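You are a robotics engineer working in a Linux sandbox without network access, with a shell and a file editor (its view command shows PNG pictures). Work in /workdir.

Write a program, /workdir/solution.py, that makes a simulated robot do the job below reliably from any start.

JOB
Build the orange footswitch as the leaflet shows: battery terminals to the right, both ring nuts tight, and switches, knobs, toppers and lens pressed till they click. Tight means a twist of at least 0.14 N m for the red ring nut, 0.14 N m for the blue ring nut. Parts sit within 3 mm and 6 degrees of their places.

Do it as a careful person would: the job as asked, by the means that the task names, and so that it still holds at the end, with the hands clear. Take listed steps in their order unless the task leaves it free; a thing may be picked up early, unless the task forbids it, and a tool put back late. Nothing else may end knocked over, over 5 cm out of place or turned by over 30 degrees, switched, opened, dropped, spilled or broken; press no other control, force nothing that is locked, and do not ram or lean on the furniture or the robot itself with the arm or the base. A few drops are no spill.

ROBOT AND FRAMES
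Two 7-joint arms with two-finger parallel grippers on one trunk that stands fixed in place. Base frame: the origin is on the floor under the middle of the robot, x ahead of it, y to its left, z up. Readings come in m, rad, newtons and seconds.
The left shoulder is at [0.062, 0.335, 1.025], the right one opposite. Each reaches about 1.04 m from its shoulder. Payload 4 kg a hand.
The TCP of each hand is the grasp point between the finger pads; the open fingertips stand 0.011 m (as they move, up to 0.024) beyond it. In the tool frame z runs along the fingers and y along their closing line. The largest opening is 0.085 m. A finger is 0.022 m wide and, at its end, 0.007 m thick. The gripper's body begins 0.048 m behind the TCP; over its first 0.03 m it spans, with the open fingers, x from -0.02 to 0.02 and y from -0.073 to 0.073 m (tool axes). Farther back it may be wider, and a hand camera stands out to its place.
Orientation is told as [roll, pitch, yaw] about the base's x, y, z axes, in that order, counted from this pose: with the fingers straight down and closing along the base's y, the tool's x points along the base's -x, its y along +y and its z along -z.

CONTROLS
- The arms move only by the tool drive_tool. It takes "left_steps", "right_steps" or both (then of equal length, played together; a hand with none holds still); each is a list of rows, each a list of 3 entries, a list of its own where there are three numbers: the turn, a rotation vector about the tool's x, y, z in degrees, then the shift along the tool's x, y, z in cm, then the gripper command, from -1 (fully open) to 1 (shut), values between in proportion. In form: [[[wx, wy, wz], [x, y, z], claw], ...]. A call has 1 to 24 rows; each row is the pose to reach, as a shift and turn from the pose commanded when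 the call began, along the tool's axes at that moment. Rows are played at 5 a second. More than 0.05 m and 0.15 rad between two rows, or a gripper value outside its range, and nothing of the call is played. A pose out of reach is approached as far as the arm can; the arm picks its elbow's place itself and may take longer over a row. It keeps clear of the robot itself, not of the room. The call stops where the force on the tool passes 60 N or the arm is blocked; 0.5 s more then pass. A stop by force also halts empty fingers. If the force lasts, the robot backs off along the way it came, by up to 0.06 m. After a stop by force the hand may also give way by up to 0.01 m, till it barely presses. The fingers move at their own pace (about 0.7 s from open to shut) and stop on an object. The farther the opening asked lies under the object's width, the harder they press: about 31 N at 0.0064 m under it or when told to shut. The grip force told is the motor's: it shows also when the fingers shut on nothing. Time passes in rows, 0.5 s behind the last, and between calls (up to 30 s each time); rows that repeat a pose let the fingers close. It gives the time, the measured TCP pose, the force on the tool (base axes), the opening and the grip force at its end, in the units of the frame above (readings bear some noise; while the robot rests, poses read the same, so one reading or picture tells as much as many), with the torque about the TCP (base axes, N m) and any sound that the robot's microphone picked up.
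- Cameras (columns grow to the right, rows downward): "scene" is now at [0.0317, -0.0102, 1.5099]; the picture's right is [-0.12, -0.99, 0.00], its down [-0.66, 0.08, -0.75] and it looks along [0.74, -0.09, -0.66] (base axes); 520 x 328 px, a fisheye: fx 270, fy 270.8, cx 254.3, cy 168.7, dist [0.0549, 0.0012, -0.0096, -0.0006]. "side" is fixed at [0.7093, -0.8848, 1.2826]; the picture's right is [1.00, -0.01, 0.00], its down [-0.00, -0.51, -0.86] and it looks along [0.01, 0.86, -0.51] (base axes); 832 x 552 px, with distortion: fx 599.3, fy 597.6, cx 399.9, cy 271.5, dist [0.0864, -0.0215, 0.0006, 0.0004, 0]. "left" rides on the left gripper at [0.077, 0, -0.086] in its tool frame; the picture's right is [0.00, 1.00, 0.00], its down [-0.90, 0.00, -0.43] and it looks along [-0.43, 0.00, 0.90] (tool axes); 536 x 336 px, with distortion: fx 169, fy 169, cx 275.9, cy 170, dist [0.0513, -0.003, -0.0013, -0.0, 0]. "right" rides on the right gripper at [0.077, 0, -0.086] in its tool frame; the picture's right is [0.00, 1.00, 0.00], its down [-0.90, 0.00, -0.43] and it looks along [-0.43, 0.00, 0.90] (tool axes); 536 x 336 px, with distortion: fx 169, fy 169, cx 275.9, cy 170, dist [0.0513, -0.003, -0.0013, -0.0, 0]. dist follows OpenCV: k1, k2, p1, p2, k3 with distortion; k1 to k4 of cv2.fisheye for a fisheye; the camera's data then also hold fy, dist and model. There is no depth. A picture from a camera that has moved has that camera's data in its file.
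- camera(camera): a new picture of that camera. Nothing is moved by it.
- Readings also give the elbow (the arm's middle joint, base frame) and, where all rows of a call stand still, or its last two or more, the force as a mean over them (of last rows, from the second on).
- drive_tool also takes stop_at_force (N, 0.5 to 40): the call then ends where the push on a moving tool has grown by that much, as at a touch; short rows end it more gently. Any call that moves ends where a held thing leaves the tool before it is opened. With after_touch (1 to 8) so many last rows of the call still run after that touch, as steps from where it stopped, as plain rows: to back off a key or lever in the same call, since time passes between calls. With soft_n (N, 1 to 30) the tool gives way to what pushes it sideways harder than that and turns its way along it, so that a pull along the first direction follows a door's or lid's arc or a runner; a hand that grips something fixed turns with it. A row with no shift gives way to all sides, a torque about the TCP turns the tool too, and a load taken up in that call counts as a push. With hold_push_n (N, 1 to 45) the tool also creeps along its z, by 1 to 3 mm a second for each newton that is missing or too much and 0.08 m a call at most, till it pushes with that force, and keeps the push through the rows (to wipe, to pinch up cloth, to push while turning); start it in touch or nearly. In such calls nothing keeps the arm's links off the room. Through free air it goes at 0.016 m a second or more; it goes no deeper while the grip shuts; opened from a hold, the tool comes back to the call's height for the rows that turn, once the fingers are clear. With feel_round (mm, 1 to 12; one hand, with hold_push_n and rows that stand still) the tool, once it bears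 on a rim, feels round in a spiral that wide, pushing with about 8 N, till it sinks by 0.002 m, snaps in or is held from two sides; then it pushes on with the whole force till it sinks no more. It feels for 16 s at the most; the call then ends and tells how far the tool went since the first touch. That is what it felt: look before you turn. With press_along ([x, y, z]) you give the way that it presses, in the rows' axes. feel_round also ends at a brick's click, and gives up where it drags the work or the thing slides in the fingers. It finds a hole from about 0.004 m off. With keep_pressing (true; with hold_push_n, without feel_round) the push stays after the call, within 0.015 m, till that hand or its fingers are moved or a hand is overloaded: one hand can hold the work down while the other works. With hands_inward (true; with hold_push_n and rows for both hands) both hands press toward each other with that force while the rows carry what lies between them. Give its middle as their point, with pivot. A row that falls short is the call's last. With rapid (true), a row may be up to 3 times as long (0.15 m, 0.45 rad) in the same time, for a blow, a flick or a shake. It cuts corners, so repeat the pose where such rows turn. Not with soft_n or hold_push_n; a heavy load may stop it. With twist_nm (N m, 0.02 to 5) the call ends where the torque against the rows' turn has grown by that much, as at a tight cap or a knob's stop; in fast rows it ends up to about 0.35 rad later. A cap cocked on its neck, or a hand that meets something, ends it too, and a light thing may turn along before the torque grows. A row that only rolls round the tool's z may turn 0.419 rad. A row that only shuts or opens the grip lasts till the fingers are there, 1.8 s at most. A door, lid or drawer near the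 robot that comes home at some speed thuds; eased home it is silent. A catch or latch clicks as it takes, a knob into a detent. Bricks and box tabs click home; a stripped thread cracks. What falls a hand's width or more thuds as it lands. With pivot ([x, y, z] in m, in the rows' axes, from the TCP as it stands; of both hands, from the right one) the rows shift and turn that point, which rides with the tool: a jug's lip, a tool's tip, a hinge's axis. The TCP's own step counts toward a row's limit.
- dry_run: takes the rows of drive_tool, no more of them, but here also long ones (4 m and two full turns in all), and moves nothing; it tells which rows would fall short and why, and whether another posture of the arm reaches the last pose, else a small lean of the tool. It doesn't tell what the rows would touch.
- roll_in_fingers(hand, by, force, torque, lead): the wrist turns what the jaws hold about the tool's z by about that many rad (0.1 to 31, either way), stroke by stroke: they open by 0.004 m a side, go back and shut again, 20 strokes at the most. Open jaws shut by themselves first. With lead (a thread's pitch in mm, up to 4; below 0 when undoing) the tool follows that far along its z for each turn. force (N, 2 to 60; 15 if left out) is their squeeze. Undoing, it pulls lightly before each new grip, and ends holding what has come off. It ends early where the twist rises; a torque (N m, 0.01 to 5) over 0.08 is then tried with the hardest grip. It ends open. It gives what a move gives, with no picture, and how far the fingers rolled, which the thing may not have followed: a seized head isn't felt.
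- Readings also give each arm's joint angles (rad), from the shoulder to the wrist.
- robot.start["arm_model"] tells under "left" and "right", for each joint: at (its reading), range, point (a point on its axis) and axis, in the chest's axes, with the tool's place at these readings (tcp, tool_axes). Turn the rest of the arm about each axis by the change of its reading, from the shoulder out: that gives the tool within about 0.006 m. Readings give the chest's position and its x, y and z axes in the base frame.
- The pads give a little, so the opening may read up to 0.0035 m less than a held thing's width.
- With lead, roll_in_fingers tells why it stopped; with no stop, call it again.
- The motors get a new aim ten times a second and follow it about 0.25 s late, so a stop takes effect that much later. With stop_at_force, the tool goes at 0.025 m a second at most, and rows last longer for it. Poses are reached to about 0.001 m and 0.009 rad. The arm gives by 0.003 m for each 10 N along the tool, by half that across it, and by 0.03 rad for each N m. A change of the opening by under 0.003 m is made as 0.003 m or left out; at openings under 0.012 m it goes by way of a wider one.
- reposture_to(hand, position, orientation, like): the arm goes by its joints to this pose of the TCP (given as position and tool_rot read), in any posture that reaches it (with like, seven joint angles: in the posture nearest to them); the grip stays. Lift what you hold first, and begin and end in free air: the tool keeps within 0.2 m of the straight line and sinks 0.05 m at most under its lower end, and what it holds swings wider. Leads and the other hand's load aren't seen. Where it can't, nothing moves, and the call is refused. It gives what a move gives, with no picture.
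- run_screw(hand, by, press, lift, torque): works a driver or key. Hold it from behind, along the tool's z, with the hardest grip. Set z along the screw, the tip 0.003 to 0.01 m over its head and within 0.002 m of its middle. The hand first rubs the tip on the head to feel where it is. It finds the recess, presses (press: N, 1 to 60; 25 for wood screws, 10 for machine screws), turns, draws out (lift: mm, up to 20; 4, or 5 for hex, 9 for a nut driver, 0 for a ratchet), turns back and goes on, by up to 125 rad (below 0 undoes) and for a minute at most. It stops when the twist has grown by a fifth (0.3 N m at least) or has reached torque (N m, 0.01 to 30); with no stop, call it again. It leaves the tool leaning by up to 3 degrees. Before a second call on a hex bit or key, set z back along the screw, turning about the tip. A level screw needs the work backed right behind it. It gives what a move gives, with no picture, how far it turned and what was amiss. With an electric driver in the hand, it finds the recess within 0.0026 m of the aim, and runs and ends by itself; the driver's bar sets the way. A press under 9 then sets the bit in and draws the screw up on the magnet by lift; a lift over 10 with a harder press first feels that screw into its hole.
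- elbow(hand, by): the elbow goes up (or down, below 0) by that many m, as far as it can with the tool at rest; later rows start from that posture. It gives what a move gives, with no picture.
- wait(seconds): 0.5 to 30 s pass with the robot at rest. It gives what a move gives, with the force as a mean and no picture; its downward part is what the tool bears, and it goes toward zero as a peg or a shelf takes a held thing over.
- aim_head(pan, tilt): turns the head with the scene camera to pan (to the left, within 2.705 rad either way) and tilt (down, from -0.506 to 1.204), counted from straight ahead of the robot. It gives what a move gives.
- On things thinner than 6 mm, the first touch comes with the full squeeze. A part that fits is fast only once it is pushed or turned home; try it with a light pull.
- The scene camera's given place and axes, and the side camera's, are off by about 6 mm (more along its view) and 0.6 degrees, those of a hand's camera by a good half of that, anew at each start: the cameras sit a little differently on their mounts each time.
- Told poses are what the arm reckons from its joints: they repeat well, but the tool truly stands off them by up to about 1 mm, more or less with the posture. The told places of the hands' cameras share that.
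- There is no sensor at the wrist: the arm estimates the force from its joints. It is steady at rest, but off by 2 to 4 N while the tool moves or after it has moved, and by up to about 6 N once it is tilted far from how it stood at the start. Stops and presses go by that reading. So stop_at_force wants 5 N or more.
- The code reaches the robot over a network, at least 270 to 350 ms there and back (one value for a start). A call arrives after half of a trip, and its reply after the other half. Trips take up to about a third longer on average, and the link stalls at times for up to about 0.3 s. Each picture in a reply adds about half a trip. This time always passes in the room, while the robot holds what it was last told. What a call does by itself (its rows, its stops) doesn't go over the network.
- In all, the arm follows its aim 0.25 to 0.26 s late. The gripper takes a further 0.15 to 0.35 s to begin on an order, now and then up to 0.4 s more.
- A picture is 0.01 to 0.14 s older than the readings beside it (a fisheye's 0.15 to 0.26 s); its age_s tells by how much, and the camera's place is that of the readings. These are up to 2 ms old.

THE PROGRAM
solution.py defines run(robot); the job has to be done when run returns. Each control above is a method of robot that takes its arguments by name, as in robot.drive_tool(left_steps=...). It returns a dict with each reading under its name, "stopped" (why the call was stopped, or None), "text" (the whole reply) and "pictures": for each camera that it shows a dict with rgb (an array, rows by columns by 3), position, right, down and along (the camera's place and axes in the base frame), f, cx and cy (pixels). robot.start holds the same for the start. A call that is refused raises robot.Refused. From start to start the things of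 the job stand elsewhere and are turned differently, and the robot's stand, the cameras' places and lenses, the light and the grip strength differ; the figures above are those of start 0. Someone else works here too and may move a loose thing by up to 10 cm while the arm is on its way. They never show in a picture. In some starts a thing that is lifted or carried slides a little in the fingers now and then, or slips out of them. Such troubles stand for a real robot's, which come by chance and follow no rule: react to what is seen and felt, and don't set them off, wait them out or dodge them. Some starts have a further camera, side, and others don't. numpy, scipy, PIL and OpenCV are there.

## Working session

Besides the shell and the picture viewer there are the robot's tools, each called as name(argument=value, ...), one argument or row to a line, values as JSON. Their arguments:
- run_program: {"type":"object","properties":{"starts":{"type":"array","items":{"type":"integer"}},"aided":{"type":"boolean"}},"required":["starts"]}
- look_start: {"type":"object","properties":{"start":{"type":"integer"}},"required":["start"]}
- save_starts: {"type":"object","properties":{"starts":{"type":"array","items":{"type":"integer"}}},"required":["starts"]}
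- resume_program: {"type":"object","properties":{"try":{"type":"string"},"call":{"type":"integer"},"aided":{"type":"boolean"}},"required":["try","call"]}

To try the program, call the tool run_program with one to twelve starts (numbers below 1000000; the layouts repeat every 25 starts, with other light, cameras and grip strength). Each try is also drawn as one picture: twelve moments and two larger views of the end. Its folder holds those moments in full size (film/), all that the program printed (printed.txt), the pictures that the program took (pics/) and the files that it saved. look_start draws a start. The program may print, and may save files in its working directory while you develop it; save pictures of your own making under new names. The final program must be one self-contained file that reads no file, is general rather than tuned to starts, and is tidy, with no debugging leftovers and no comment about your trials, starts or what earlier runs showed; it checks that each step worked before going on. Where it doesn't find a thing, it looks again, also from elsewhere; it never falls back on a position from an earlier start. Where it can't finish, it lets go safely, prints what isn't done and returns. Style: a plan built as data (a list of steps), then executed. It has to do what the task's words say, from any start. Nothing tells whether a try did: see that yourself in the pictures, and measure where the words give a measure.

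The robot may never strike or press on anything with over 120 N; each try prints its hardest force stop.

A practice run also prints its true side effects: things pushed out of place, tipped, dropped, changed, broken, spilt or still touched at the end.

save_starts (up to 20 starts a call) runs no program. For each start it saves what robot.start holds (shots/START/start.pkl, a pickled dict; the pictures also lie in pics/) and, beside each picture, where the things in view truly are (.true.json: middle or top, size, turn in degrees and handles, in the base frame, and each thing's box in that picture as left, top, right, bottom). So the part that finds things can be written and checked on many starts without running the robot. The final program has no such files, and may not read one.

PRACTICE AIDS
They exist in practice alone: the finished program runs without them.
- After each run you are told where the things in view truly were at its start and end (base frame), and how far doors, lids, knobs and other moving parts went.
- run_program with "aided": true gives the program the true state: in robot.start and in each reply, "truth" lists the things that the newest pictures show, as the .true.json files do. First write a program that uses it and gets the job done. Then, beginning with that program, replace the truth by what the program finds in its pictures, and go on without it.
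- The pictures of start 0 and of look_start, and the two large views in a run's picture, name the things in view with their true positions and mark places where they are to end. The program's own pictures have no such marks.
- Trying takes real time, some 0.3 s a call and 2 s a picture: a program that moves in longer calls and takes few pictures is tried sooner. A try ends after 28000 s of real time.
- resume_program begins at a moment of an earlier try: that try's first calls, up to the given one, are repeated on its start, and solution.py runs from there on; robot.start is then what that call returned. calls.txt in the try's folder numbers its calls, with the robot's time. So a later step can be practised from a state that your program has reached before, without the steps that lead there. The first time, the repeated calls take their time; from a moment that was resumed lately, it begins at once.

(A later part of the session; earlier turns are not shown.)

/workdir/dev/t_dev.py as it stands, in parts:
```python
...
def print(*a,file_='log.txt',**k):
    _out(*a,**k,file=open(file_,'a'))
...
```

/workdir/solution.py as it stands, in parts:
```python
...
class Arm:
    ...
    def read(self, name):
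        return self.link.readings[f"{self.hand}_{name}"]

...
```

View /workdir/dev/a.png

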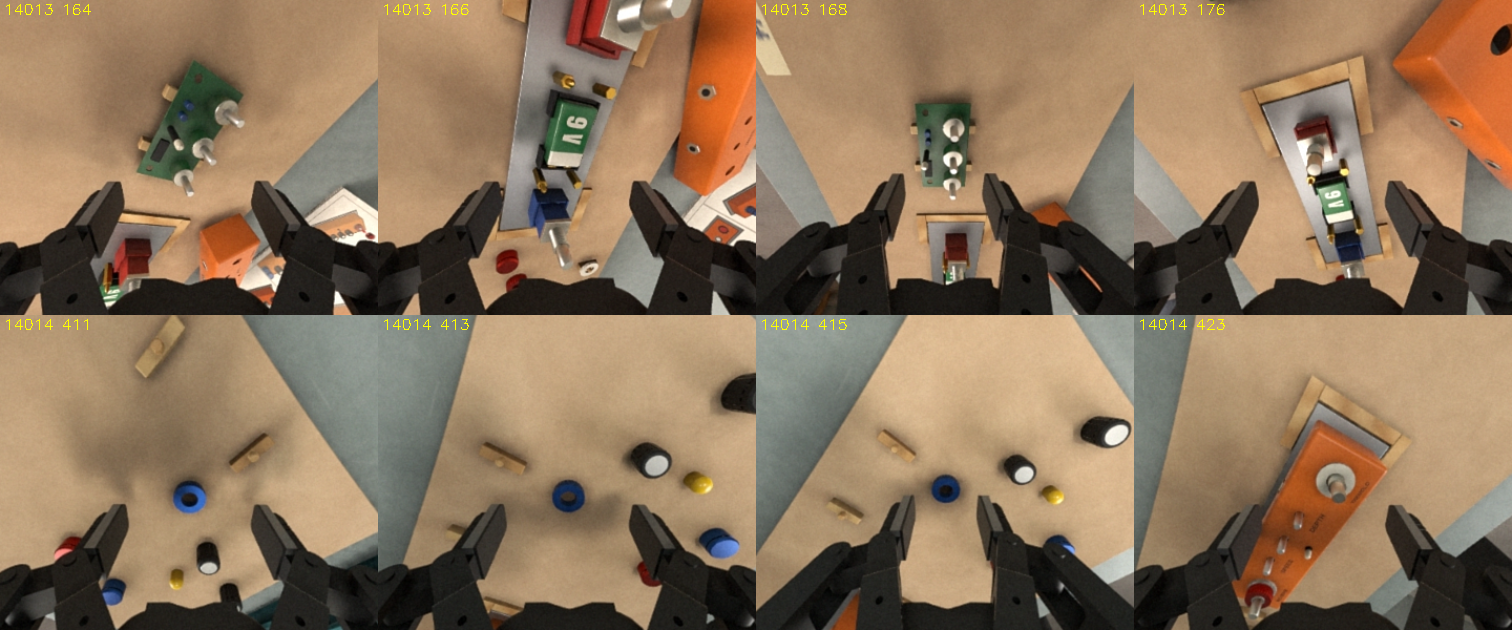

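View /workdir/runs/045_start14014/film.png

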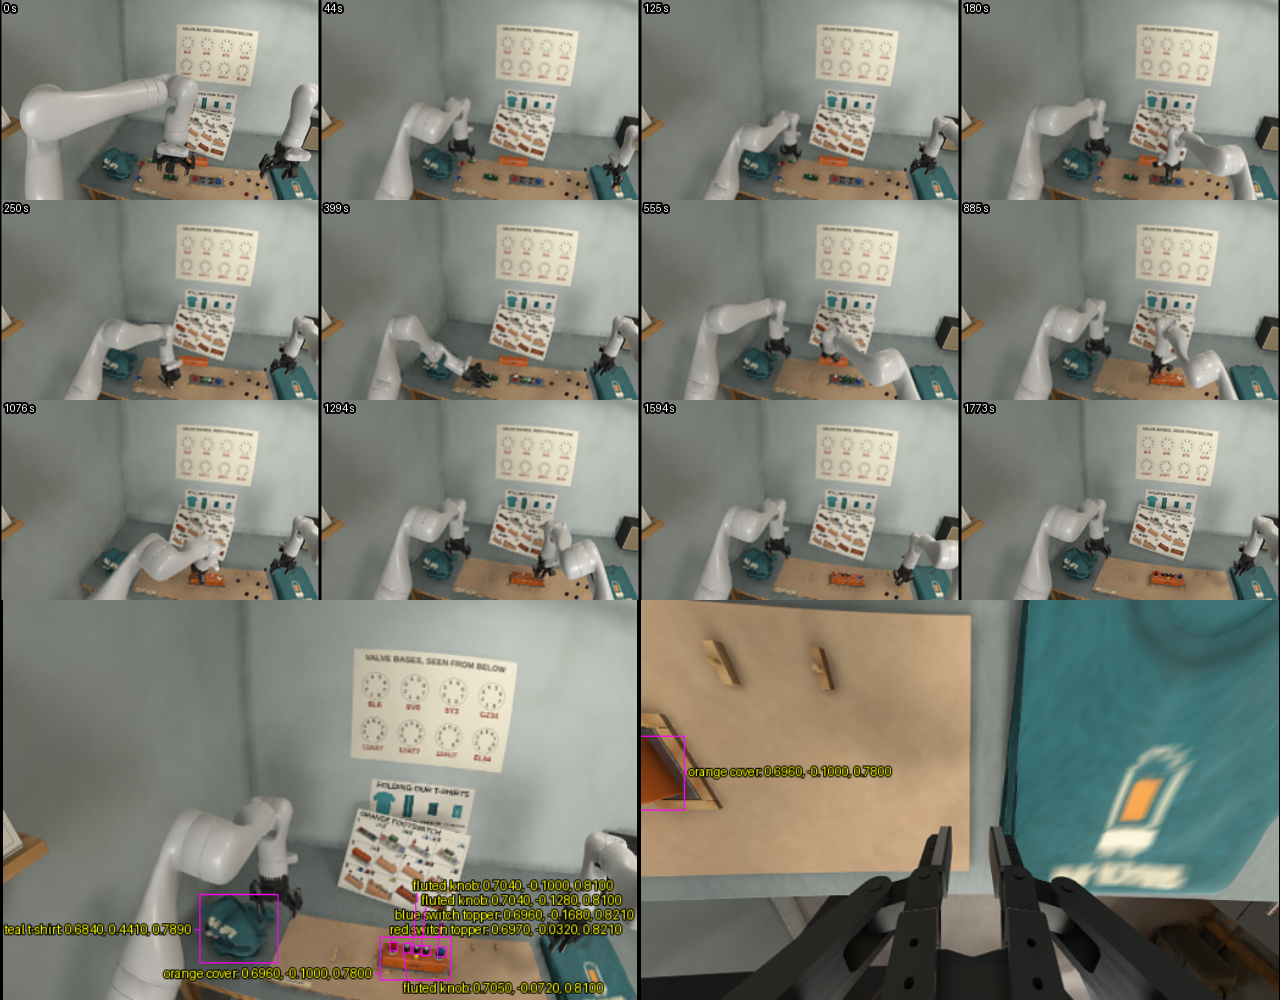

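run_program(
  starts=[14022,14023,14024,14025,14026,14027,14029,14030,14031,14032,14033,14034],
)

```text
start 14022: the program ran to its end; ended at 1854 s after 745 calls; force stops 0; side effects: none; picture: runs/046_start14022/film.png
truly, at the start (base frame, m): green battery middle [0.815, 0.301, 0.765], turned -11.0 degrees; nylon washer middle [0.786, -0.24, 0.766], turned -90.0 degrees; nylon washer middle [0.786, -0.32, 0.766], turned -90.0 degrees; circuit card middle [0.681, 0.16, 0.781], turned -90.0 degrees; orange cover middle [0.847, 0.173, 0.772], turned 92.0 degrees; red stomp switch middle [0.739, 0.338, 0.767], turned 31.0 degrees; red ring nut middle [0.677, -0.193, 0.761], turned 31.0 degrees; red switch topper middle [0.563, -0.276, 0.763], turned -171.0 degrees; blue stomp switch middle [0.6, 0.36, 0.761], turned 161.0 degrees; blue ring nut middle [0.604, -0.318, 0.761], turned 127.0 degrees; blue switch topper middle [0.505, -0.348, 0.751], turned -3.0 degrees; fluted knob middle [0.778, -0.36, 0.766], turned 33.0 degrees; fluted knob middle [0.726, -0.36, 0.766], turned -80.0 degrees; fluted knob middle [0.66, -0.368, 0.766], turned 43.0 degrees; yellow lens middle [0.516, -0.377, 0.752], turned -170.0 degrees; footswitch plate middle [0.696, -0.05, 0.772], turned -90.0 degrees
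truly, at the end (base frame, m): green battery middle [0.697, -0.051, 0.769], turned -90.0 degrees; nylon washer middle [0.697, -0.118, 0.801], turned -88.0 degrees; nylon washer middle [0.696, 0.018, 0.801], turned -110.0 degrees; circuit card middle [0.697, -0.051, 0.797], turned -90.0 degrees; orange cover middle [0.697, -0.051, 0.78], turned -90.0 degrees; red stomp switch middle [0.697, 0.018, 0.798], turned 180.0 degrees; red ring nut middle [0.697, 0.018, 0.807], turned 47.0 degrees; red switch topper middle [0.697, 0.018, 0.821], turned -150.0 degrees; blue stomp switch middle [0.697, -0.118, 0.798], turned 90.0 degrees; blue ring nut middle [0.697, -0.118, 0.807], turned 154.0 degrees; blue switch topper middle [0.697, -0.118, 0.821], turned 15.0 degrees; fluted knob middle [0.705, -0.079, 0.81], turned 3.0 degrees; fluted knob middle [0.705, -0.051, 0.81], turned 67.0 degrees; fluted knob middle [0.705, -0.023, 0.81], turned 34.0 degrees; yellow lens middle [0.682, -0.051, 0.807], turned 25.0 degrees; teal t-shirt middle [0.684, 0.491, 0.789], its own corners (two of the hem, then the upper outer ends) [[0.692, 0.398, 0.748], [0.665, 0.502, 0.747], [0.813, 0.411, 0.757], [0.624, 0.422, 0.746]], the middle of its top edge [0.716, 0.602, 0.75], 12% lying open
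The footswitch is built.

start 14023: the program ran to its end; ended at 1457 s after 538 calls; force stops 0; side effects: none; picture: runs/046_start14023/film.png
truly, at the start (base frame, m): green battery middle [0.772, 0.381, 0.765], turned -3.0 degrees; nylon washer middle [0.786, -0.14, 0.766], turned -90.0 degrees; nylon washer middle [0.786, -0.22, 0.766], turned -90.0 degrees; circuit card middle [0.681, 0.26, 0.781], turned -90.0 degrees; orange cover middle [0.822, 0.199, 0.776], turned -99.0 degrees; red stomp switch middle [0.693, 0.479, 0.755], turned 92.0 degrees; red ring nut middle [0.674, -0.104, 0.761], turned -169.0 degrees; red switch topper middle [0.62, -0.064, 0.763], turned -114.0 degrees; blue stomp switch middle [0.569, 0.39, 0.767], turned -85.0 degrees; blue ring nut middle [0.674, -0.239, 0.761], turned 164.0 degrees; blue switch topper middle [0.598, -0.163, 0.763], turned -39.0 degrees; fluted knob middle [0.8, -0.278, 0.766], turned -103.0 degrees; fluted knob middle [0.722, -0.291, 0.766], turned -48.0 degrees; fluted knob middle [0.592, -0.303, 0.766], turned -49.0 degrees; yellow lens middle [0.557, -0.306, 0.763], turned -90.0 degrees; footswitch plate middle [0.696, 0.05, 0.772], turned -90.0 degrees
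truly, at the end (base frame, m): green battery middle [0.698, 0.051, 0.769], turned -90.0 degrees; nylon washer middle [0.697, 0.118, 0.801], turned -67.0 degrees; nylon washer middle [0.696, -0.018, 0.801], turned -82.0 degrees; circuit card middle [0.697, 0.051, 0.797], turned -90.0 degrees; orange cover middle [0.697, 0.051, 0.78], turned -90.0 degrees; red stomp switch middle [0.697, 0.118, 0.798], turned 180.0 degrees; red ring nut middle [0.697, 0.118, 0.807], turned -143.0 degrees; red switch topper middle [0.697, 0.118, 0.821], turned -108.0 degrees; blue stomp switch middle [0.697, -0.018, 0.798], turned 90.0 degrees; blue ring nut middle [0.697, -0.018, 0.807], turned -172.0 degrees; blue switch topper middle [0.697, -0.018, 0.821], turned -39.0 degrees; fluted knob middle [0.706, 0.023, 0.81], turned -57.0 degrees; fluted knob middle [0.705, 0.079, 0.81], turned 19.0 degrees; fluted knob middle [0.705, 0.051, 0.81], turned -7.0 degrees; yellow lens middle [0.682, 0.051, 0.807], turned -74.0 degrees; teal t-shirt middle [0.684, 0.592, 0.788], its own corners (two of the hem, then the upper outer ends) [[0.693, 0.497, 0.747], [0.664, 0.602, 0.747], [0.813, 0.512, 0.757], [0.624, 0.523, 0.746]], the middle of its top edge [0.716, 0.702, 0.75], 12% lying open
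The footswitch is built.

start 14024: the program ran to its end; ended at 1485 s after 557 calls; force stops 0; side effects: none; picture: runs/046_start14024/film.png
truly, at the start (base frame, m): green battery middle [0.742, 0.363, 0.761], turned 37.0 degrees; nylon washer middle [0.786, -0.24, 0.766], turned -90.0 degrees; nylon washer middle [0.786, -0.32, 0.766], turned -90.0 degrees; circuit card middle [0.681, 0.16, 0.781], turned -90.0 degrees; orange cover middle [0.881, 0.006, 0.764], turned 105.0 degrees; red stomp switch middle [0.671, 0.334, 0.767], turned -128.0 degrees; red ring nut middle [0.7, -0.231, 0.761], turned 51.0 degrees; red switch topper middle [0.566, -0.258, 0.763], turned -180.0 degrees; blue stomp switch middle [0.56, 0.287, 0.767], turned -145.0 degrees; blue ring nut middle [0.721, -0.32, 0.761], turned -90.0 degrees; blue switch topper middle [0.625, -0.345, 0.763], turned -12.0 degrees; fluted knob middle [0.808, -0.373, 0.766], turned 158.0 degrees; fluted knob middle [0.722, -0.366, 0.766], turned 115.0 degrees; fluted knob middle [0.686, -0.41, 0.766], turned -90.0 degrees; yellow lens middle [0.608, -0.383, 0.763], turned -91.0 degrees; footswitch plate middle [0.696, -0.05, 0.772], turned -90.0 degrees
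truly, at the end (base frame, m): green battery middle [0.696, -0.05, 0.769], turned -90.0 degrees; nylon washer middle [0.697, -0.119, 0.801], turned -68.0 degrees; nylon washer middle [0.697, 0.017, 0.801], turned -113.0 degrees; circuit card middle [0.696, -0.05, 0.797], turned -90.0 degrees; orange cover middle [0.696, -0.051, 0.78], turned -90.0 degrees; red stomp switch middle [0.696, 0.018, 0.798], turned 90.0 degrees; red ring nut middle [0.696, 0.018, 0.807], turned 71.0 degrees; red switch topper middle [0.696, 0.018, 0.821], turned -165.0 degrees; blue stomp switch middle [0.697, -0.118, 0.798], turned 0.0 degrees; blue ring nut middle [0.697, -0.118, 0.807], turned -60.0 degrees; blue switch topper middle [0.697, -0.118, 0.821], turned 0.0 degrees; fluted knob middle [0.704, -0.05, 0.81], turned -113.0 degrees; fluted knob middle [0.704, -0.022, 0.81], turned 146.0 degrees; fluted knob middle [0.704, -0.078, 0.81], turned -55.0 degrees; yellow lens middle [0.681, -0.05, 0.807], turned -22.0 degrees; teal t-shirt middle [0.684, 0.491, 0.789], its own corners (two of the hem, then the upper outer ends) [[0.692, 0.398, 0.748], [0.665, 0.502, 0.747], [0.813, 0.411, 0.757], [0.624, 0.422, 0.746]], the middle of its top edge [0.716, 0.602, 0.75], 12% lying open
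The footswitch is built.

start 14025: the program ran to its end; ended at 1429 s after 529 calls; force stops 0; side effects: none; picture: runs/046_start14025/film.png
truly, at the start (base frame, m): green battery middle [0.775, 0.311, 0.762], turned -77.0 degrees; nylon washer middle [0.786, -0.29, 0.766], turned -90.0 degrees; nylon washer middle [0.786, -0.37, 0.766], turned -90.0 degrees; circuit card middle [0.681, 0.11, 0.781], turned -90.0 degrees; orange cover middle [0.816, 0.084, 0.776], turned 179.0 degrees; red stomp switch middle [0.721, 0.26, 0.782], turned -90.0 degrees; red ring nut middle [0.74, -0.34, 0.761], turned 27.0 degrees; red switch topper middle [0.668, -0.235, 0.763], turned -77.0 degrees; blue stomp switch middle [0.611, 0.27, 0.767], turned -58.0 degrees; blue ring nut middle [0.72, -0.392, 0.761], turned -74.0 degrees; blue switch topper middle [0.622, -0.379, 0.763], turned 60.0 degrees; fluted knob middle [0.796, -0.46, 0.766], turned -90.0 degrees; fluted knob middle [0.763, -0.441, 0.766], turned -170.0 degrees; fluted knob middle [0.67, -0.444, 0.766], turned 32.0 degrees; yellow lens middle [0.533, -0.423, 0.751], turned 23.0 degrees
truly, at the end (base frame, m): green battery middle [0.698, -0.1, 0.769], turned -90.0 degrees; nylon washer middle [0.697, -0.168, 0.801], turned -71.0 degrees; nylon washer middle [0.697, -0.033, 0.801], turned 14.0 degrees; circuit card middle [0.698, -0.1, 0.797], turned -90.0 degrees; orange cover middle [0.697, -0.1, 0.78], turned -90.0 degrees; red stomp switch middle [0.697, -0.032, 0.798], turned -90.0 degrees; red ring nut middle [0.697, -0.032, 0.807], turned 65.0 degrees; red switch topper middle [0.697, -0.032, 0.821], turned -31.0 degrees; blue stomp switch middle [0.697, -0.168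, 0.798], turned 0.0 degrees; blue ring nut middle [0.697, -0.168, 0.807], turned -35.0 degrees; blue switch topper middle [0.697, -0.168, 0.821], turned 83.0 degrees; fluted knob middle [0.706, -0.072, 0.81], turned -29.0 degrees; fluted knob middle [0.706, -0.1, 0.81], turned 139.0 degrees; fluted knob middle [0.706, -0.128, 0.81], turned 21.0 degrees; yellow lens middle [0.683, -0.1, 0.807], turned 143.0 degrees; teal t-shirt middle [0.684, 0.441, 0.789], its own corners (two of the hem, then the upper outer ends) [[0.692, 0.348, 0.748], [0.665, 0.452, 0.747], [0.813, 0.361, 0.757], [0.624, 0.372, 0.746]], the middle of its top edge [0.716, 0.552, 0.75], 12% lying open
The footswitch is built.

start 14026: the program ran to its end; ended at 1772 s after 685 calls; force stops 0; side effects: none; picture: runs/046_start14026/film.png
truly, at the start (base frame, m): green battery middle [0.817, 0.249, 0.765], turned 113.0 degrees; nylon washer middle [0.786, -0.29, 0.766], turned -90.0 degrees; nylon washer middle [0.786, -0.37, 0.766], turned -90.0 degrees; circuit card middle [0.681, 0.11, 0.781], turned -90.0 degrees; orange cover middle [0.859, -0.004, 0.773], turned 4.0 degrees; red stomp switch middle [0.756, 0.269, 0.767], turned 65.0 degrees; red ring nut middle [0.721, -0.264, 0.761], turned 165.0 degrees; red switch topper middle [0.637, -0.236, 0.763], turned 121.0 degrees; blue stomp switch middle [0.675, 0.302, 0.767], turned 82.0 degrees; blue ring nut middle [0.73, -0.353, 0.761], turned 139.0 degrees; blue switch topper middle [0.68, -0.316, 0.763], turned 132.0 degrees; fluted knob middle [0.819, -0.471, 0.766], turned 72.0 degrees; fluted knob middle [0.718, -0.43, 0.766], turned 84.0 degrees; fluted knob middle [0.637, -0.427, 0.766], turned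 103.0 degrees; yellow lens middle [0.513, -0.426, 0.751], turned -54.0 degrees; footswitch plate middle [0.696, -0.1, 0.772], turned -90.0 degrees
truly, at the end (base frame, m): green battery middle [0.697, -0.099, 0.769], turned -90.0 degrees; nylon washer middle [0.697, -0.032, 0.801], turned -49.0 degrees; nylon washer middle [0.697, -0.167, 0.801], turned -113.0 degrees; circuit card middle [0.697, -0.1, 0.797], turned -90.0 degrees; orange cover middle [0.697, -0.1, 0.78], turned -90.0 degrees; red stomp switch middle [0.697, -0.032, 0.798], turned -180.0 degrees; red ring nut middle [0.697, -0.032, 0.807], turned -171.0 degrees; red switch topper middle [0.697, -0.032, 0.821], turned 140.0 degrees; blue stomp switch middle [0.697, -0.168, 0.798], turned 90.0 degrees; blue ring nut middle [0.697, -0.168, 0.807], turned 142.0 degrees; blue switch topper middle [0.697, -0.168, 0.821], turned 144.0 degrees; fluted knob middle [0.705, -0.1, 0.81], turned -158.0 degrees; fluted knob middle [0.705, -0.072, 0.81], turned 79.0 degrees; fluted knob middle [0.705, -0.128, 0.81], turned 177.0 degrees; yellow lens middle [0.682, -0.1, 0.807], turned 111.0 degrees; teal t-shirt middle [0.684, 0.441, 0.789], its own corners (two of the hem, then the upper outer ends) [[0.692, 0.348, 0.748], [0.665, 0.452, 0.747], [0.813, 0.361, 0.757], [0.624, 0.372, 0.746]], the middle of its top edge [0.716, 0.552, 0.75], 12% lying open
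The footswitch is built.

start 14027: the program ran to its end; ended at 1536 s after 589 calls; force stops 0; side effects: none; picture: runs/046_start14027/film.png
truly, at the start (base frame, m): green battery middle [0.786, 0.255, 0.765], turned -90.0 degrees; nylon washer middle [0.786, -0.29, 0.766], turned -90.0 degrees; nylon washer middle [0.786, -0.37, 0.766], turned -90.0 degrees; circuit card middle [0.681, 0.11, 0.781], turned -90.0 degrees; orange cover middle [0.889, -0.094, 0.764], turned 85.0 degrees; red stomp switch middle [0.76, 0.332, 0.755], turned 73.0 degrees; red ring nut middle [0.678, -0.242, 0.761], turned -148.0 degrees; red switch topper middle [0.648, -0.317, 0.763], turned -33.0 degrees; blue stomp switch middle [0.579, 0.278, 0.767], turned -151.0 degrees; blue ring nut middle [0.698, -0.4, 0.761], turned 82.0 degrees; blue switch topper middle [0.627, -0.401, 0.763], turned 16.0 degrees; fluted knob middle [0.82, -0.465, 0.766], turned -131.0 degrees; fluted knob middle [0.775, -0.443, 0.766], turned 179.0 degrees; fluted knob middle [0.652, -0.474, 0.766], turned 72.0 degrees; yellow lens middle [0.549, -0.467, 0.763], turned 118.0 degrees; teal t-shirt middle [0.684, 0.441, 0.789], its own corners (two of the hem, then the upper outer ends) [[0.692, 0.348, 0.748], [0.665, 0.452, 0.747], [0.813, 0.361, 0.757], [0.624, 0.372, 0.746]], the middle of its top edge [0.716, 0.552, 0.75], 12% lying open
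truly, at the end (base frame, m): green battery middle [0.696, -0.1, 0.769], turned -90.0 degrees; nylon washer middle [0.697, -0.169, 0.801], turned -75.0 degrees; nylon washer middle [0.697, -0.033, 0.801], turned -127.0 degrees; circuit card middle [0.697, -0.101, 0.797], turned -90.0 degrees; orange cover middle [0.697, -0.102, 0.78], turned -90.0 degrees; red stomp switch middle [0.697, -0.033, 0.798], turned -90.0 degrees; red ring nut middle [0.697, -0.033, 0.807], turned -133.0 degrees; red switch topper middle [0.697, -0.033, 0.821], turned -5.0 degrees; blue stomp switch middle [0.697, -0.169, 0.798], turned 0.0 degrees; blue ring nut middle [0.697, -0.169, 0.807], turned 99.0 degrees; blue switch topper middle [0.697, -0.169, 0.821], turned 41.0 degrees; fluted knob middle [0.705, -0.129, 0.81], turned -156.0 degrees; fluted knob middle [0.705, -0.101, 0.81], turned 168.0 degrees; fluted knob middle [0.705, -0.073, 0.81], turned 76.0 degrees; yellow lens middle [0.682, -0.101, 0.807], turned 82.0 degrees; teal t-shirt middle [0.684, 0.441, 0.789], its own corners (two of the hem, then the upper outer ends) [[0.692, 0.348, 0.748], [0.665, 0.452, 0.747], [0.813, 0.361, 0.757], [0.624, 0.372, 0.746]], the middle of its top edge [0.716, 0.552, 0.75], 12% lying open
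The footswitch is built.

start 14029: the program ran to its end; ended at 1570 s after 589 calls; force stops 0; side effects: none; picture: runs/046_start14029/film.png
truly, at the start (base frame, m): green battery middle [0.795, 0.295, 0.765], turned 78.0 degrees; nylon washer middle [0.786, -0.29, 0.766], turned -90.0 degrees; nylon washer middle [0.786, -0.37, 0.766], turned -90.0 degrees; circuit card middle [0.681, 0.11, 0.781], turned -90.0 degrees; orange cover middle [0.86, 0.207, 0.773], turned -13.0 degrees; red stomp switch middle [0.664, 0.289, 0.767], turned 48.0 degrees; red ring nut middle [0.688, -0.277, 0.761], turned -9.0 degrees; red switch topper middle [0.609, -0.341, 0.763], turned 46.0 degrees; blue stomp switch middle [0.558, 0.213, 0.767], turned 174.0 degrees; blue ring nut middle [0.721, -0.37, 0.761], turned -90.0 degrees; blue switch topper middle [0.645, -0.392, 0.763], turned -176.0 degrees; fluted knob middle [0.779, -0.423, 0.766], turned -173.0 degrees; fluted knob middle [0.741, -0.46, 0.766], turned -90.0 degrees; fluted knob middle [0.663, -0.447, 0.766], turned -60.0 degrees; yellow lens middle [0.594, -0.473, 0.763], turned -167.0 degrees; footswitch plate middle [0.696, -0.1, 0.772], turned -90.0 degrees
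truly, at the end (base frame, m): green battery middle [0.698, -0.099, 0.769], turned -90.0 degrees; nylon washer middle [0.696, -0.168, 0.801], turned -82.0 degrees; nylon washer middle [0.697, -0.032, 0.801], turned -53.0 degrees; circuit card middle [0.697, -0.1, 0.797], turned -90.0 degrees; orange cover middle [0.697, -0.1, 0.78], turned -90.0 degrees; red stomp switch middle [0.697, -0.032, 0.798], turned 90.0 degrees; red ring nut middle [0.697, -0.032, 0.807], turned 24.0 degrees; red switch topper middle [0.697, -0.032, 0.821], turned 90.0 degrees; blue stomp switch middle [0.697, -0.168, 0.798], turned 0.0 degrees; blue ring nut middle [0.697, -0.168, 0.807], turned -67.0 degrees; blue switch topper middle [0.697, -0.168, 0.821], turned -160.0 degrees; fluted knob middle [0.705, -0.1, 0.81], turned 99.0 degrees; fluted knob middle [0.705, -0.072, 0.81], turned -58.0 degrees; fluted knob middle [0.705, -0.128, 0.81], turned 24.0 degrees; yellow lens middle [0.682, -0.1, 0.807], turned -112.0 degrees; teal t-shirt middle [0.683, 0.442, 0.789], its own corners (two of the hem, then the upper outer ends) [[0.692, 0.348, 0.748], [0.664, 0.452, 0.747], [0.812, 0.361, 0.757], [0.624, 0.373, 0.746]], the middle of its top edge [0.716, 0.552, 0.75], 12% lying open
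The footswitch is built.

start 14030: the program ran to its end; ended at 1444 s after 547 calls; force stops 0; side effects: none; picture: runs/046_start14030/film.png
truly, at the start (base frame, m): green battery middle [0.786, 0.255, 0.765], turned -90.0 degrees; nylon washer middle [0.786, -0.29, 0.766], turned -90.0 degrees; nylon washer middle [0.786, -0.37, 0.766], turned -90.0 degrees; circuit card middle [0.681, 0.11, 0.781], turned -90.0 degrees; orange cover middle [0.608, 0.106, 0.776], turned -93.0 degrees; red stomp switch middle [0.689, 0.3, 0.767], turned 90.0 degrees; red ring nut middle [0.703, -0.268, 0.761], turned 169.0 degrees; red switch topper middle [0.55, -0.24, 0.763], turned -31.0 degrees; blue stomp switch middle [0.617, 0.245, 0.767], turned 45.0 degrees; blue ring nut middle [0.712, -0.319, 0.761], turned 158.0 degrees; blue switch topper middle [0.581, -0.337, 0.763], turned 173.0 degrees; fluted knob middle [0.802, -0.422, 0.766], turned 119.0 degrees; fluted knob middle [0.741, -0.46, 0.766], turned -90.0 degrees; fluted knob middle [0.722, -0.412, 0.766], turned 19.0 degrees; yellow lens middle [0.644, -0.43, 0.763], turned 44.0 degrees; footswitch plate middle [0.696, -0.1, 0.772], turned -90.0 degrees
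truly, at the end (base frame, m): green battery middle [0.697, -0.099, 0.769], turned -90.0 degrees; nylon washer middle [0.697, -0.032, 0.801], turned 12.0 degrees; nylon washer middle [0.695, -0.168, 0.801], turned -124.0 degrees; circuit card middle [0.696, -0.1, 0.797], turned -89.0 degrees; orange cover middle [0.696, -0.1, 0.78], turned -90.0 degrees; red stomp switch middle [0.697, -0.032, 0.798], turned 90.0 degrees; red ring nut middle [0.697, -0.032, 0.807], turned -163.0 degrees; red switch topper middle [0.697, -0.032, 0.821], turned -133.0 degrees; blue stomp switch middle [0.696, -0.168, 0.798], turned 90.0 degrees; blue ring nut middle [0.696, -0.168, 0.807], turned 169.0 degrees; blue switch topper middle [0.696, -0.168, 0.821], turned -167.0 degrees; fluted knob middle [0.704, -0.072, 0.81], turned -168.0 degrees; fluted knob middle [0.705, -0.128, 0.81], turned -109.0 degrees; fluted knob middle [0.704, -0.1, 0.81], turned 17.0 degrees; yellow lens middle [0.681, -0.1, 0.807], turned 74.0 degrees; teal t-shirt middle [0.684, 0.441, 0.789], its own corners (two of the hem, then the upper outer ends) [[0.692, 0.348, 0.748], [0.665, 0.452, 0.747], [0.813, 0.361, 0.757], [0.624, 0.372, 0.746]], the middle of its top edge [0.716, 0.552, 0.75], 12% lying open
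The footswitch is built.

start 14031: the program ran to its end; ended at 1445 s after 559 calls; force stops 0; side effects: none; picture: runs/046_start14031/film.png
truly, at the start (base frame, m): green battery middle [0.766, 0.296, 0.765], turned -133.0 degrees; nylon washer middle [0.786, -0.24, 0.766], turned -90.0 degrees; nylon washer middle [0.786, -0.32, 0.766], turned -90.0 degrees; circuit card middle [0.681, 0.16, 0.781], turned -90.0 degrees; orange cover middle [0.851, 0.104, 0.771], turned 89.0 degrees; red stomp switch middle [0.756, 0.367, 0.759], turned 42.0 degrees; red ring nut middle [0.682, -0.188, 0.761], turned -111.0 degrees; red switch topper middle [0.618, -0.191, 0.763], turned -39.0 degrees; blue stomp switch middle [0.571, 0.289, 0.767], turned 84.0 degrees; blue ring nut middle [0.657, -0.299, 0.761], turned 113.0 degrees; blue switch topper middle [0.59, -0.235, 0.763], turned 148.0 degrees; fluted knob middle [0.796, -0.41, 0.766], turned -90.0 degrees; fluted knob middle [0.753, -0.377, 0.766], turned 97.0 degrees; fluted knob middle [0.686, -0.41, 0.766], turned -90.0 degrees; yellow lens middle [0.555, -0.379, 0.763], turned -139.0 degrees; footswitch plate middle [0.696, -0.05, 0.772], turned -90.0 degrees
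truly, at the end (base frame, m): green battery middle [0.697, -0.049, 0.769], turned -90.0 degrees; nylon washer middle [0.697, -0.119, 0.801], turned -64.0 degrees; nylon washer middle [0.697, 0.018, 0.801], turned -61.0 degrees; circuit card middle [0.698, -0.049, 0.797], turned -90.0 degrees; orange cover middle [0.697, -0.049, 0.78], turned -90.0 degrees; red stomp switch middle [0.697, 0.018, 0.798], turned 0.0 degrees; red ring nut middle [0.697, 0.018, 0.807], turned -107.0 degrees; red switch topper middle [0.697, 0.018, 0.821], turned -11.0 degrees; blue stomp switch middle [0.697, -0.118, 0.798], turned 0.0 degrees; blue ring nut middle [0.697, -0.118, 0.807], turned 133.0 degrees; blue switch topper middle [0.697, -0.118, 0.821], turned 152.0 degrees; fluted knob middle [0.706, -0.021, 0.81], turned -32.0 degrees; fluted knob middle [0.706, -0.049, 0.81], turned 114.0 degrees; fluted knob middle [0.706, -0.077, 0.81], turned -118.0 degrees; yellow lens middle [0.683, -0.049, 0.807], turned -131.0 degrees; teal t-shirt middle [0.684, 0.491, 0.789], its own corners (two of the hem, then the upper outer ends) [[0.692, 0.398, 0.748], [0.665, 0.502, 0.747], [0.813, 0.411, 0.757], [0.624, 0.422, 0.746]], the middle of its top edge [0.716, 0.602, 0.75], 12% lying open
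The footswitch is built.

start 14032: the program ran to its end; ended at 1505 s after 563 calls; force stops 0; side effects: none; picture: runs/046_start14032/film.png
truly, at the start (base frame, m): green battery middle [0.786, 0.305, 0.765], turned -90.0 degrees; nylon washer middle [0.786, -0.24, 0.766], turned -90.0 degrees; nylon washer middle [0.786, -0.32, 0.766], turned -90.0 degrees; circuit card middle [0.681, 0.16, 0.781], turned -90.0 degrees; orange cover middle [0.844, 0.082, 0.774], turned -61.0 degrees; red stomp switch middle [0.746, 0.29, 0.767], turned -117.0 degrees; red ring nut middle [0.732, -0.222, 0.761], turned 2.0 degrees; red switch topper middle [0.596, -0.218, 0.763], turned -130.0 degrees; blue stomp switch middle [0.701, 0.346, 0.767], turned 115.0 degrees; blue ring nut middle [0.664, -0.299, 0.761], turned 154.0 degrees; blue switch topper middle [0.616, -0.321, 0.763], turned 82.0 degrees; fluted knob middle [0.819, -0.4, 0.766], turned -123.0 degrees; fluted knob middle [0.76, -0.367, 0.766], turned -129.0 degrees; fluted knob middle [0.676, -0.362, 0.766], turned -150.0 degrees; yellow lens middle [0.636, -0.37, 0.763], turned 44.0 degrees; footswitch plate middle [0.696, -0.05, 0.772], turned -90.0 degrees
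truly, at the end (base frame, m): green battery middle [0.697, -0.051, 0.769], turned -90.0 degrees; nylon washer middle [0.696, 0.016, 0.801], turned -70.0 degrees; nylon washer middle [0.697, -0.119, 0.801], turned 2.0 degrees; circuit card middle [0.697, -0.051, 0.797], turned -90.0 degrees; orange cover middle [0.697, -0.052, 0.78], turned -90.0 degrees; red stomp switch middle [0.697, 0.017, 0.798], turned 90.0 degrees; red ring nut middle [0.697, 0.017, 0.807], turned 21.0 degrees; red switch topper middle [0.697, 0.017, 0.821], turned -106.0 degrees; blue stomp switch middle [0.697, -0.119, 0.798], turned 0.0 degrees; blue ring nut middle [0.697, -0.119, 0.807], turned 168.0 degrees; blue switch topper middle [0.697, -0.119, 0.821], turned 103.0 degrees; fluted knob middle [0.705, -0.023, 0.81], turned -148.0 degrees; fluted knob middle [0.705, -0.051, 0.81], turned -32.0 degrees; fluted knob middle [0.705, -0.079, 0.81], turned -87.0 degrees; yellow lens middle [0.682, -0.051, 0.807], turned 84.0 degrees; teal t-shirt middle [0.684, 0.491, 0.789], its own corners (two of the hem, then the upper outer ends) [[0.692, 0.398, 0.748], [0.665, 0.502, 0.747], [0.813, 0.411, 0.757], [0.624, 0.422, 0.746]], the middle of its top edge [0.716, 0.602, 0.75], 12% lying open
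The footswitch is built.

start 14033: the program ran to its end; ended at 1386 s after 517 calls; force stops 0; side effects: none; picture: runs/046_start14033/film.png
truly, at the start (base frame, m): green battery middle [0.818, 0.32, 0.765], turned 115.0 degrees; nylon washer middle [0.786, -0.24, 0.766], turned -90.0 degrees; nylon washer middle [0.786, -0.32, 0.766], turned -90.0 degrees; circuit card middle [0.681, 0.16, 0.781], turned -90.0 degrees; orange cover middle [0.866, 0.006, 0.773], turned 48.0 degrees; red stomp switch middle [0.721, 0.31, 0.782], turned -90.0 degrees; red ring nut middle [0.675, -0.21, 0.761], turned -55.0 degrees; red switch topper middle [0.617, -0.158, 0.763], turned -149.0 degrees; blue stomp switch middle [0.628, 0.299, 0.767], turned -16.0 degrees; blue ring nut middle [0.726, -0.225, 0.761], turned -4.0 degrees; blue switch topper middle [0.627, -0.256, 0.763], turned -39.0 degrees; fluted knob middle [0.785, -0.379, 0.766], turned -8.0 degrees; fluted knob middle [0.721, -0.376, 0.766], turned -180.0 degrees; fluted knob middle [0.62, -0.352, 0.766], turned -142.0 degrees; yellow lens middle [0.6, -0.426, 0.763], turned -120.0 degrees; footswitch plate middle [0.696, -0.05, 0.772], turned -90.0 degrees
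truly, at the end (base frame, m): green battery middle [0.696, -0.05, 0.769], turned -90.0 degrees; nylon washer middle [0.696, -0.118, 0.801], turned -70.0 degrees; nylon washer middle [0.696, 0.017, 0.801], turned -33.0 degrees; circuit card middle [0.697, -0.05, 0.797], turned -90.0 degrees; orange cover middle [0.696, -0.05, 0.78], turned -90.0 degrees; red stomp switch middle [0.696, 0.018, 0.798], turned -90.0 degrees; red ring nut middle [0.696, 0.018, 0.807], turned -32.0 degrees; red switch topper middle [0.696, 0.018, 0.821], turned -134.0 degrees; blue stomp switch middle [0.696, -0.118, 0.798], turned 180.0 degrees; blue ring nut middle [0.696, -0.118, 0.807], turned 22.0 degrees; blue switch topper middle [0.696, -0.118, 0.821], turned -29.0 degrees; fluted knob middle [0.705, -0.078, 0.81], turned 25.0 degrees; fluted knob middle [0.704, -0.022, 0.81], turned 170.0 degrees; fluted knob middle [0.705, -0.05, 0.81], turned 150.0 degrees; yellow lens middle [0.682, -0.05, 0.807], turned -84.0 degrees; teal t-shirt middle [0.684, 0.491, 0.789], its own corners (two of the hem, then the upper outer ends) [[0.692, 0.398, 0.748], [0.665, 0.502, 0.747], [0.813, 0.411, 0.757], [0.624, 0.422, 0.746]], the middle of its top edge [0.716, 0.602, 0.75], 12% lying open
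The footswitch is built.

start 14034: the program ran to its end; ended at 1623 s after 630 calls; force stops 0; side effects: none; picture: runs/046_start14034/film.png
truly, at the start (base frame, m): green battery middle [0.793, 0.336, 0.765], turned -58.0 degrees; nylon washer middle [0.786, -0.24, 0.766], turned -90.0 degrees; nylon washer middle [0.786, -0.32, 0.766], turned -90.0 degrees; circuit card middle [0.681, 0.16, 0.781], turned -90.0 degrees; orange cover middle [0.866, 0.226, 0.773], turned 4.0 degrees; red stomp switch middle [0.683, 0.337, 0.767], turned -11.0 degrees; red ring nut middle [0.743, -0.223, 0.761], turned -106.0 degrees; red switch topper middle [0.605, -0.172, 0.763], turned -51.0 degrees; blue stomp switch middle [0.613, 0.385, 0.755], turned 72.0 degrees; blue ring nut middle [0.705, -0.305, 0.761], turned -34.0 degrees; blue switch topper middle [0.602, -0.335, 0.763], turned -13.0 degrees; fluted knob middle [0.763, -0.371, 0.766], turned -176.0 degrees; fluted knob middle [0.72, -0.357, 0.766], turned 129.0 degrees; fluted knob middle [0.686, -0.41, 0.766], turned -90.0 degrees; yellow lens middle [0.646, -0.367, 0.763], turned 165.0 degrees; footswitch plate middle [0.696, -0.05, 0.772], turned -90.0 degrees
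truly, at the end (base frame, m): green battery middle [0.698, -0.05, 0.769], turned -90.0 degrees; nylon washer middle [0.697, 0.018, 0.801], turned -66.0 degrees; nylon washer middle [0.696, -0.118, 0.801], turned -118.0 degrees; circuit card middle [0.696, -0.051, 0.797], turned -90.0 degrees; orange cover middle [0.696, -0.05, 0.78], turned -90.0 degrees; red stomp switch middle [0.697, 0.017, 0.798], turned 180.0 degrees; red ring nut middle [0.697, 0.017, 0.807], turned -74.0 degrees; red switch topper middle [0.697, 0.017, 0.821], turned -38.0 degrees; blue stomp switch middle [0.697, -0.119, 0.798], turned 90.0 degrees; blue ring nut middle [0.697, -0.119, 0.807], turned -172.0 degrees; blue switch topper middle [0.697, -0.119, 0.821], turned 1.0 degrees; fluted knob middle [0.704, -0.079, 0.81], turned 157.0 degrees; fluted knob middle [0.704, -0.051, 0.81], turned 41.0 degrees; fluted knob middle [0.704, -0.023, 0.81], turned -65.0 degrees; yellow lens middle [0.681, -0.051, 0.807], turned -159.0 degrees; teal t-shirt middle [0.683, 0.491, 0.788], its own corners (two of the hem, then the upper outer ends) [[0.692, 0.398, 0.749], [0.665, 0.502, 0.747], [0.813, 0.411, 0.757], [0.624, 0.422, 0.746]], the middle of its top edge [0.716, 0.602, 0.75], 12% lying open
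The footswitch is built.
```

```bash
cd /workdir; cmp solution.py runs/046_start14034/solution.py && cmp solution.py runs/045_start12003/solution.py && echo "same as tried"; grep -nE "DBG|DEBUG|open\(|pickle|truth|TODO|time\.sleep" solution.py; grep -n "print(" solution.py; python3 -c "import ast;ast.parse(open('solution.py').read());print('parses')"; wc -l solution.py; cat runs/04[56]_*/printed.txt | sort | uniq -c
```

```text
same as tried
1989:                print(f"Setback with the {step.thing.name}: {setback}")
2001:                print(f"Setback while withdrawing: {setback}")
2011:        print("Not done:", ", ".join(f"{step.action} the {step.thing.name}" for step in plan))
2013:        print("The footswitch is built.")
parses
2013 solution.py
      1 Setback with the blue ring nut: the blue ring nut slipped in the fingers
      1 Setback with the card: the card slipped in the fingers
     24 The footswitch is built.
```

View /workdir/runs/046_start14034/film.png

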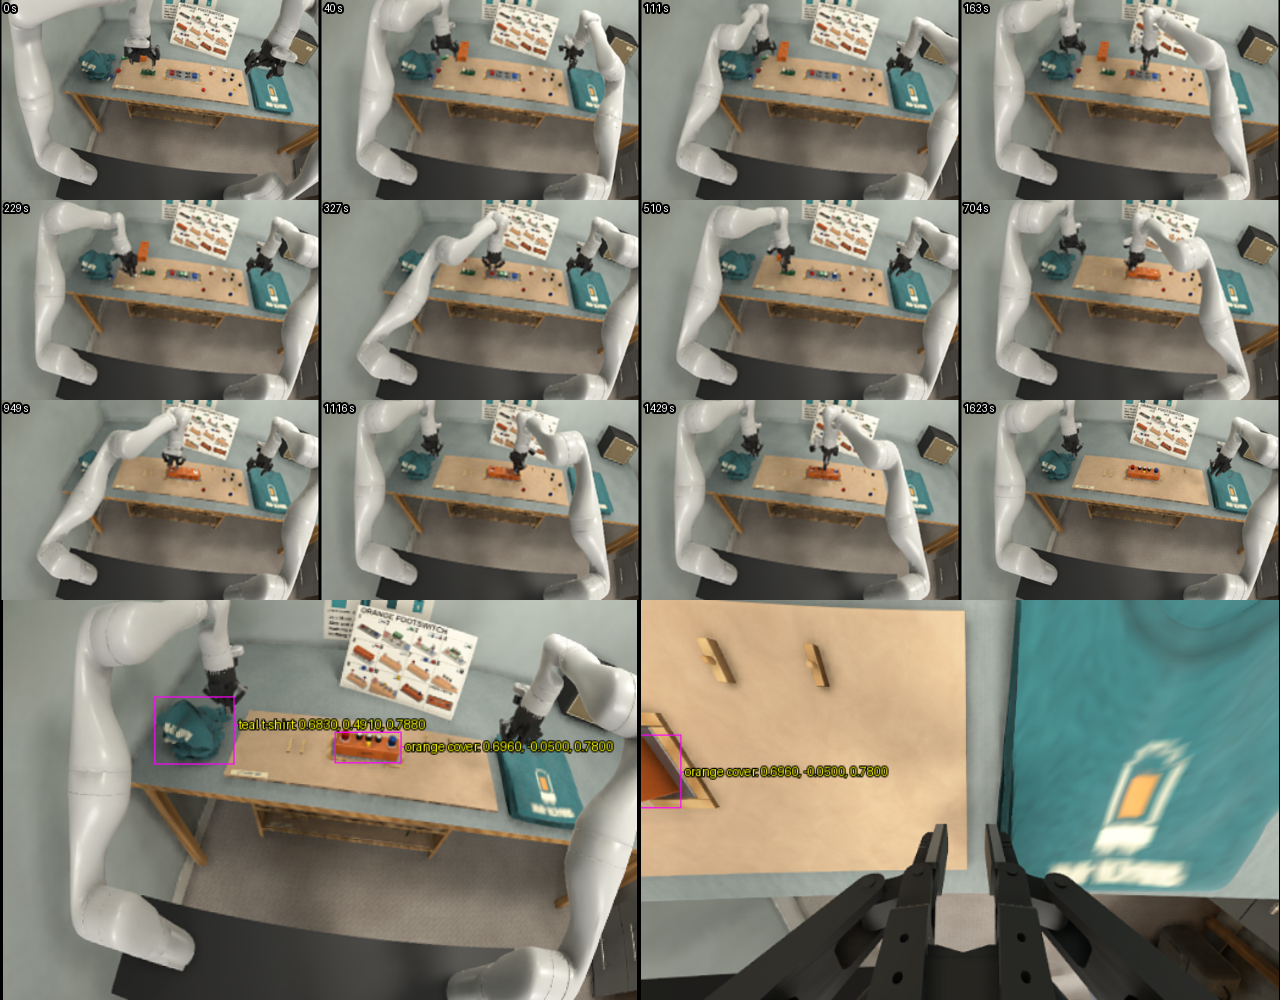

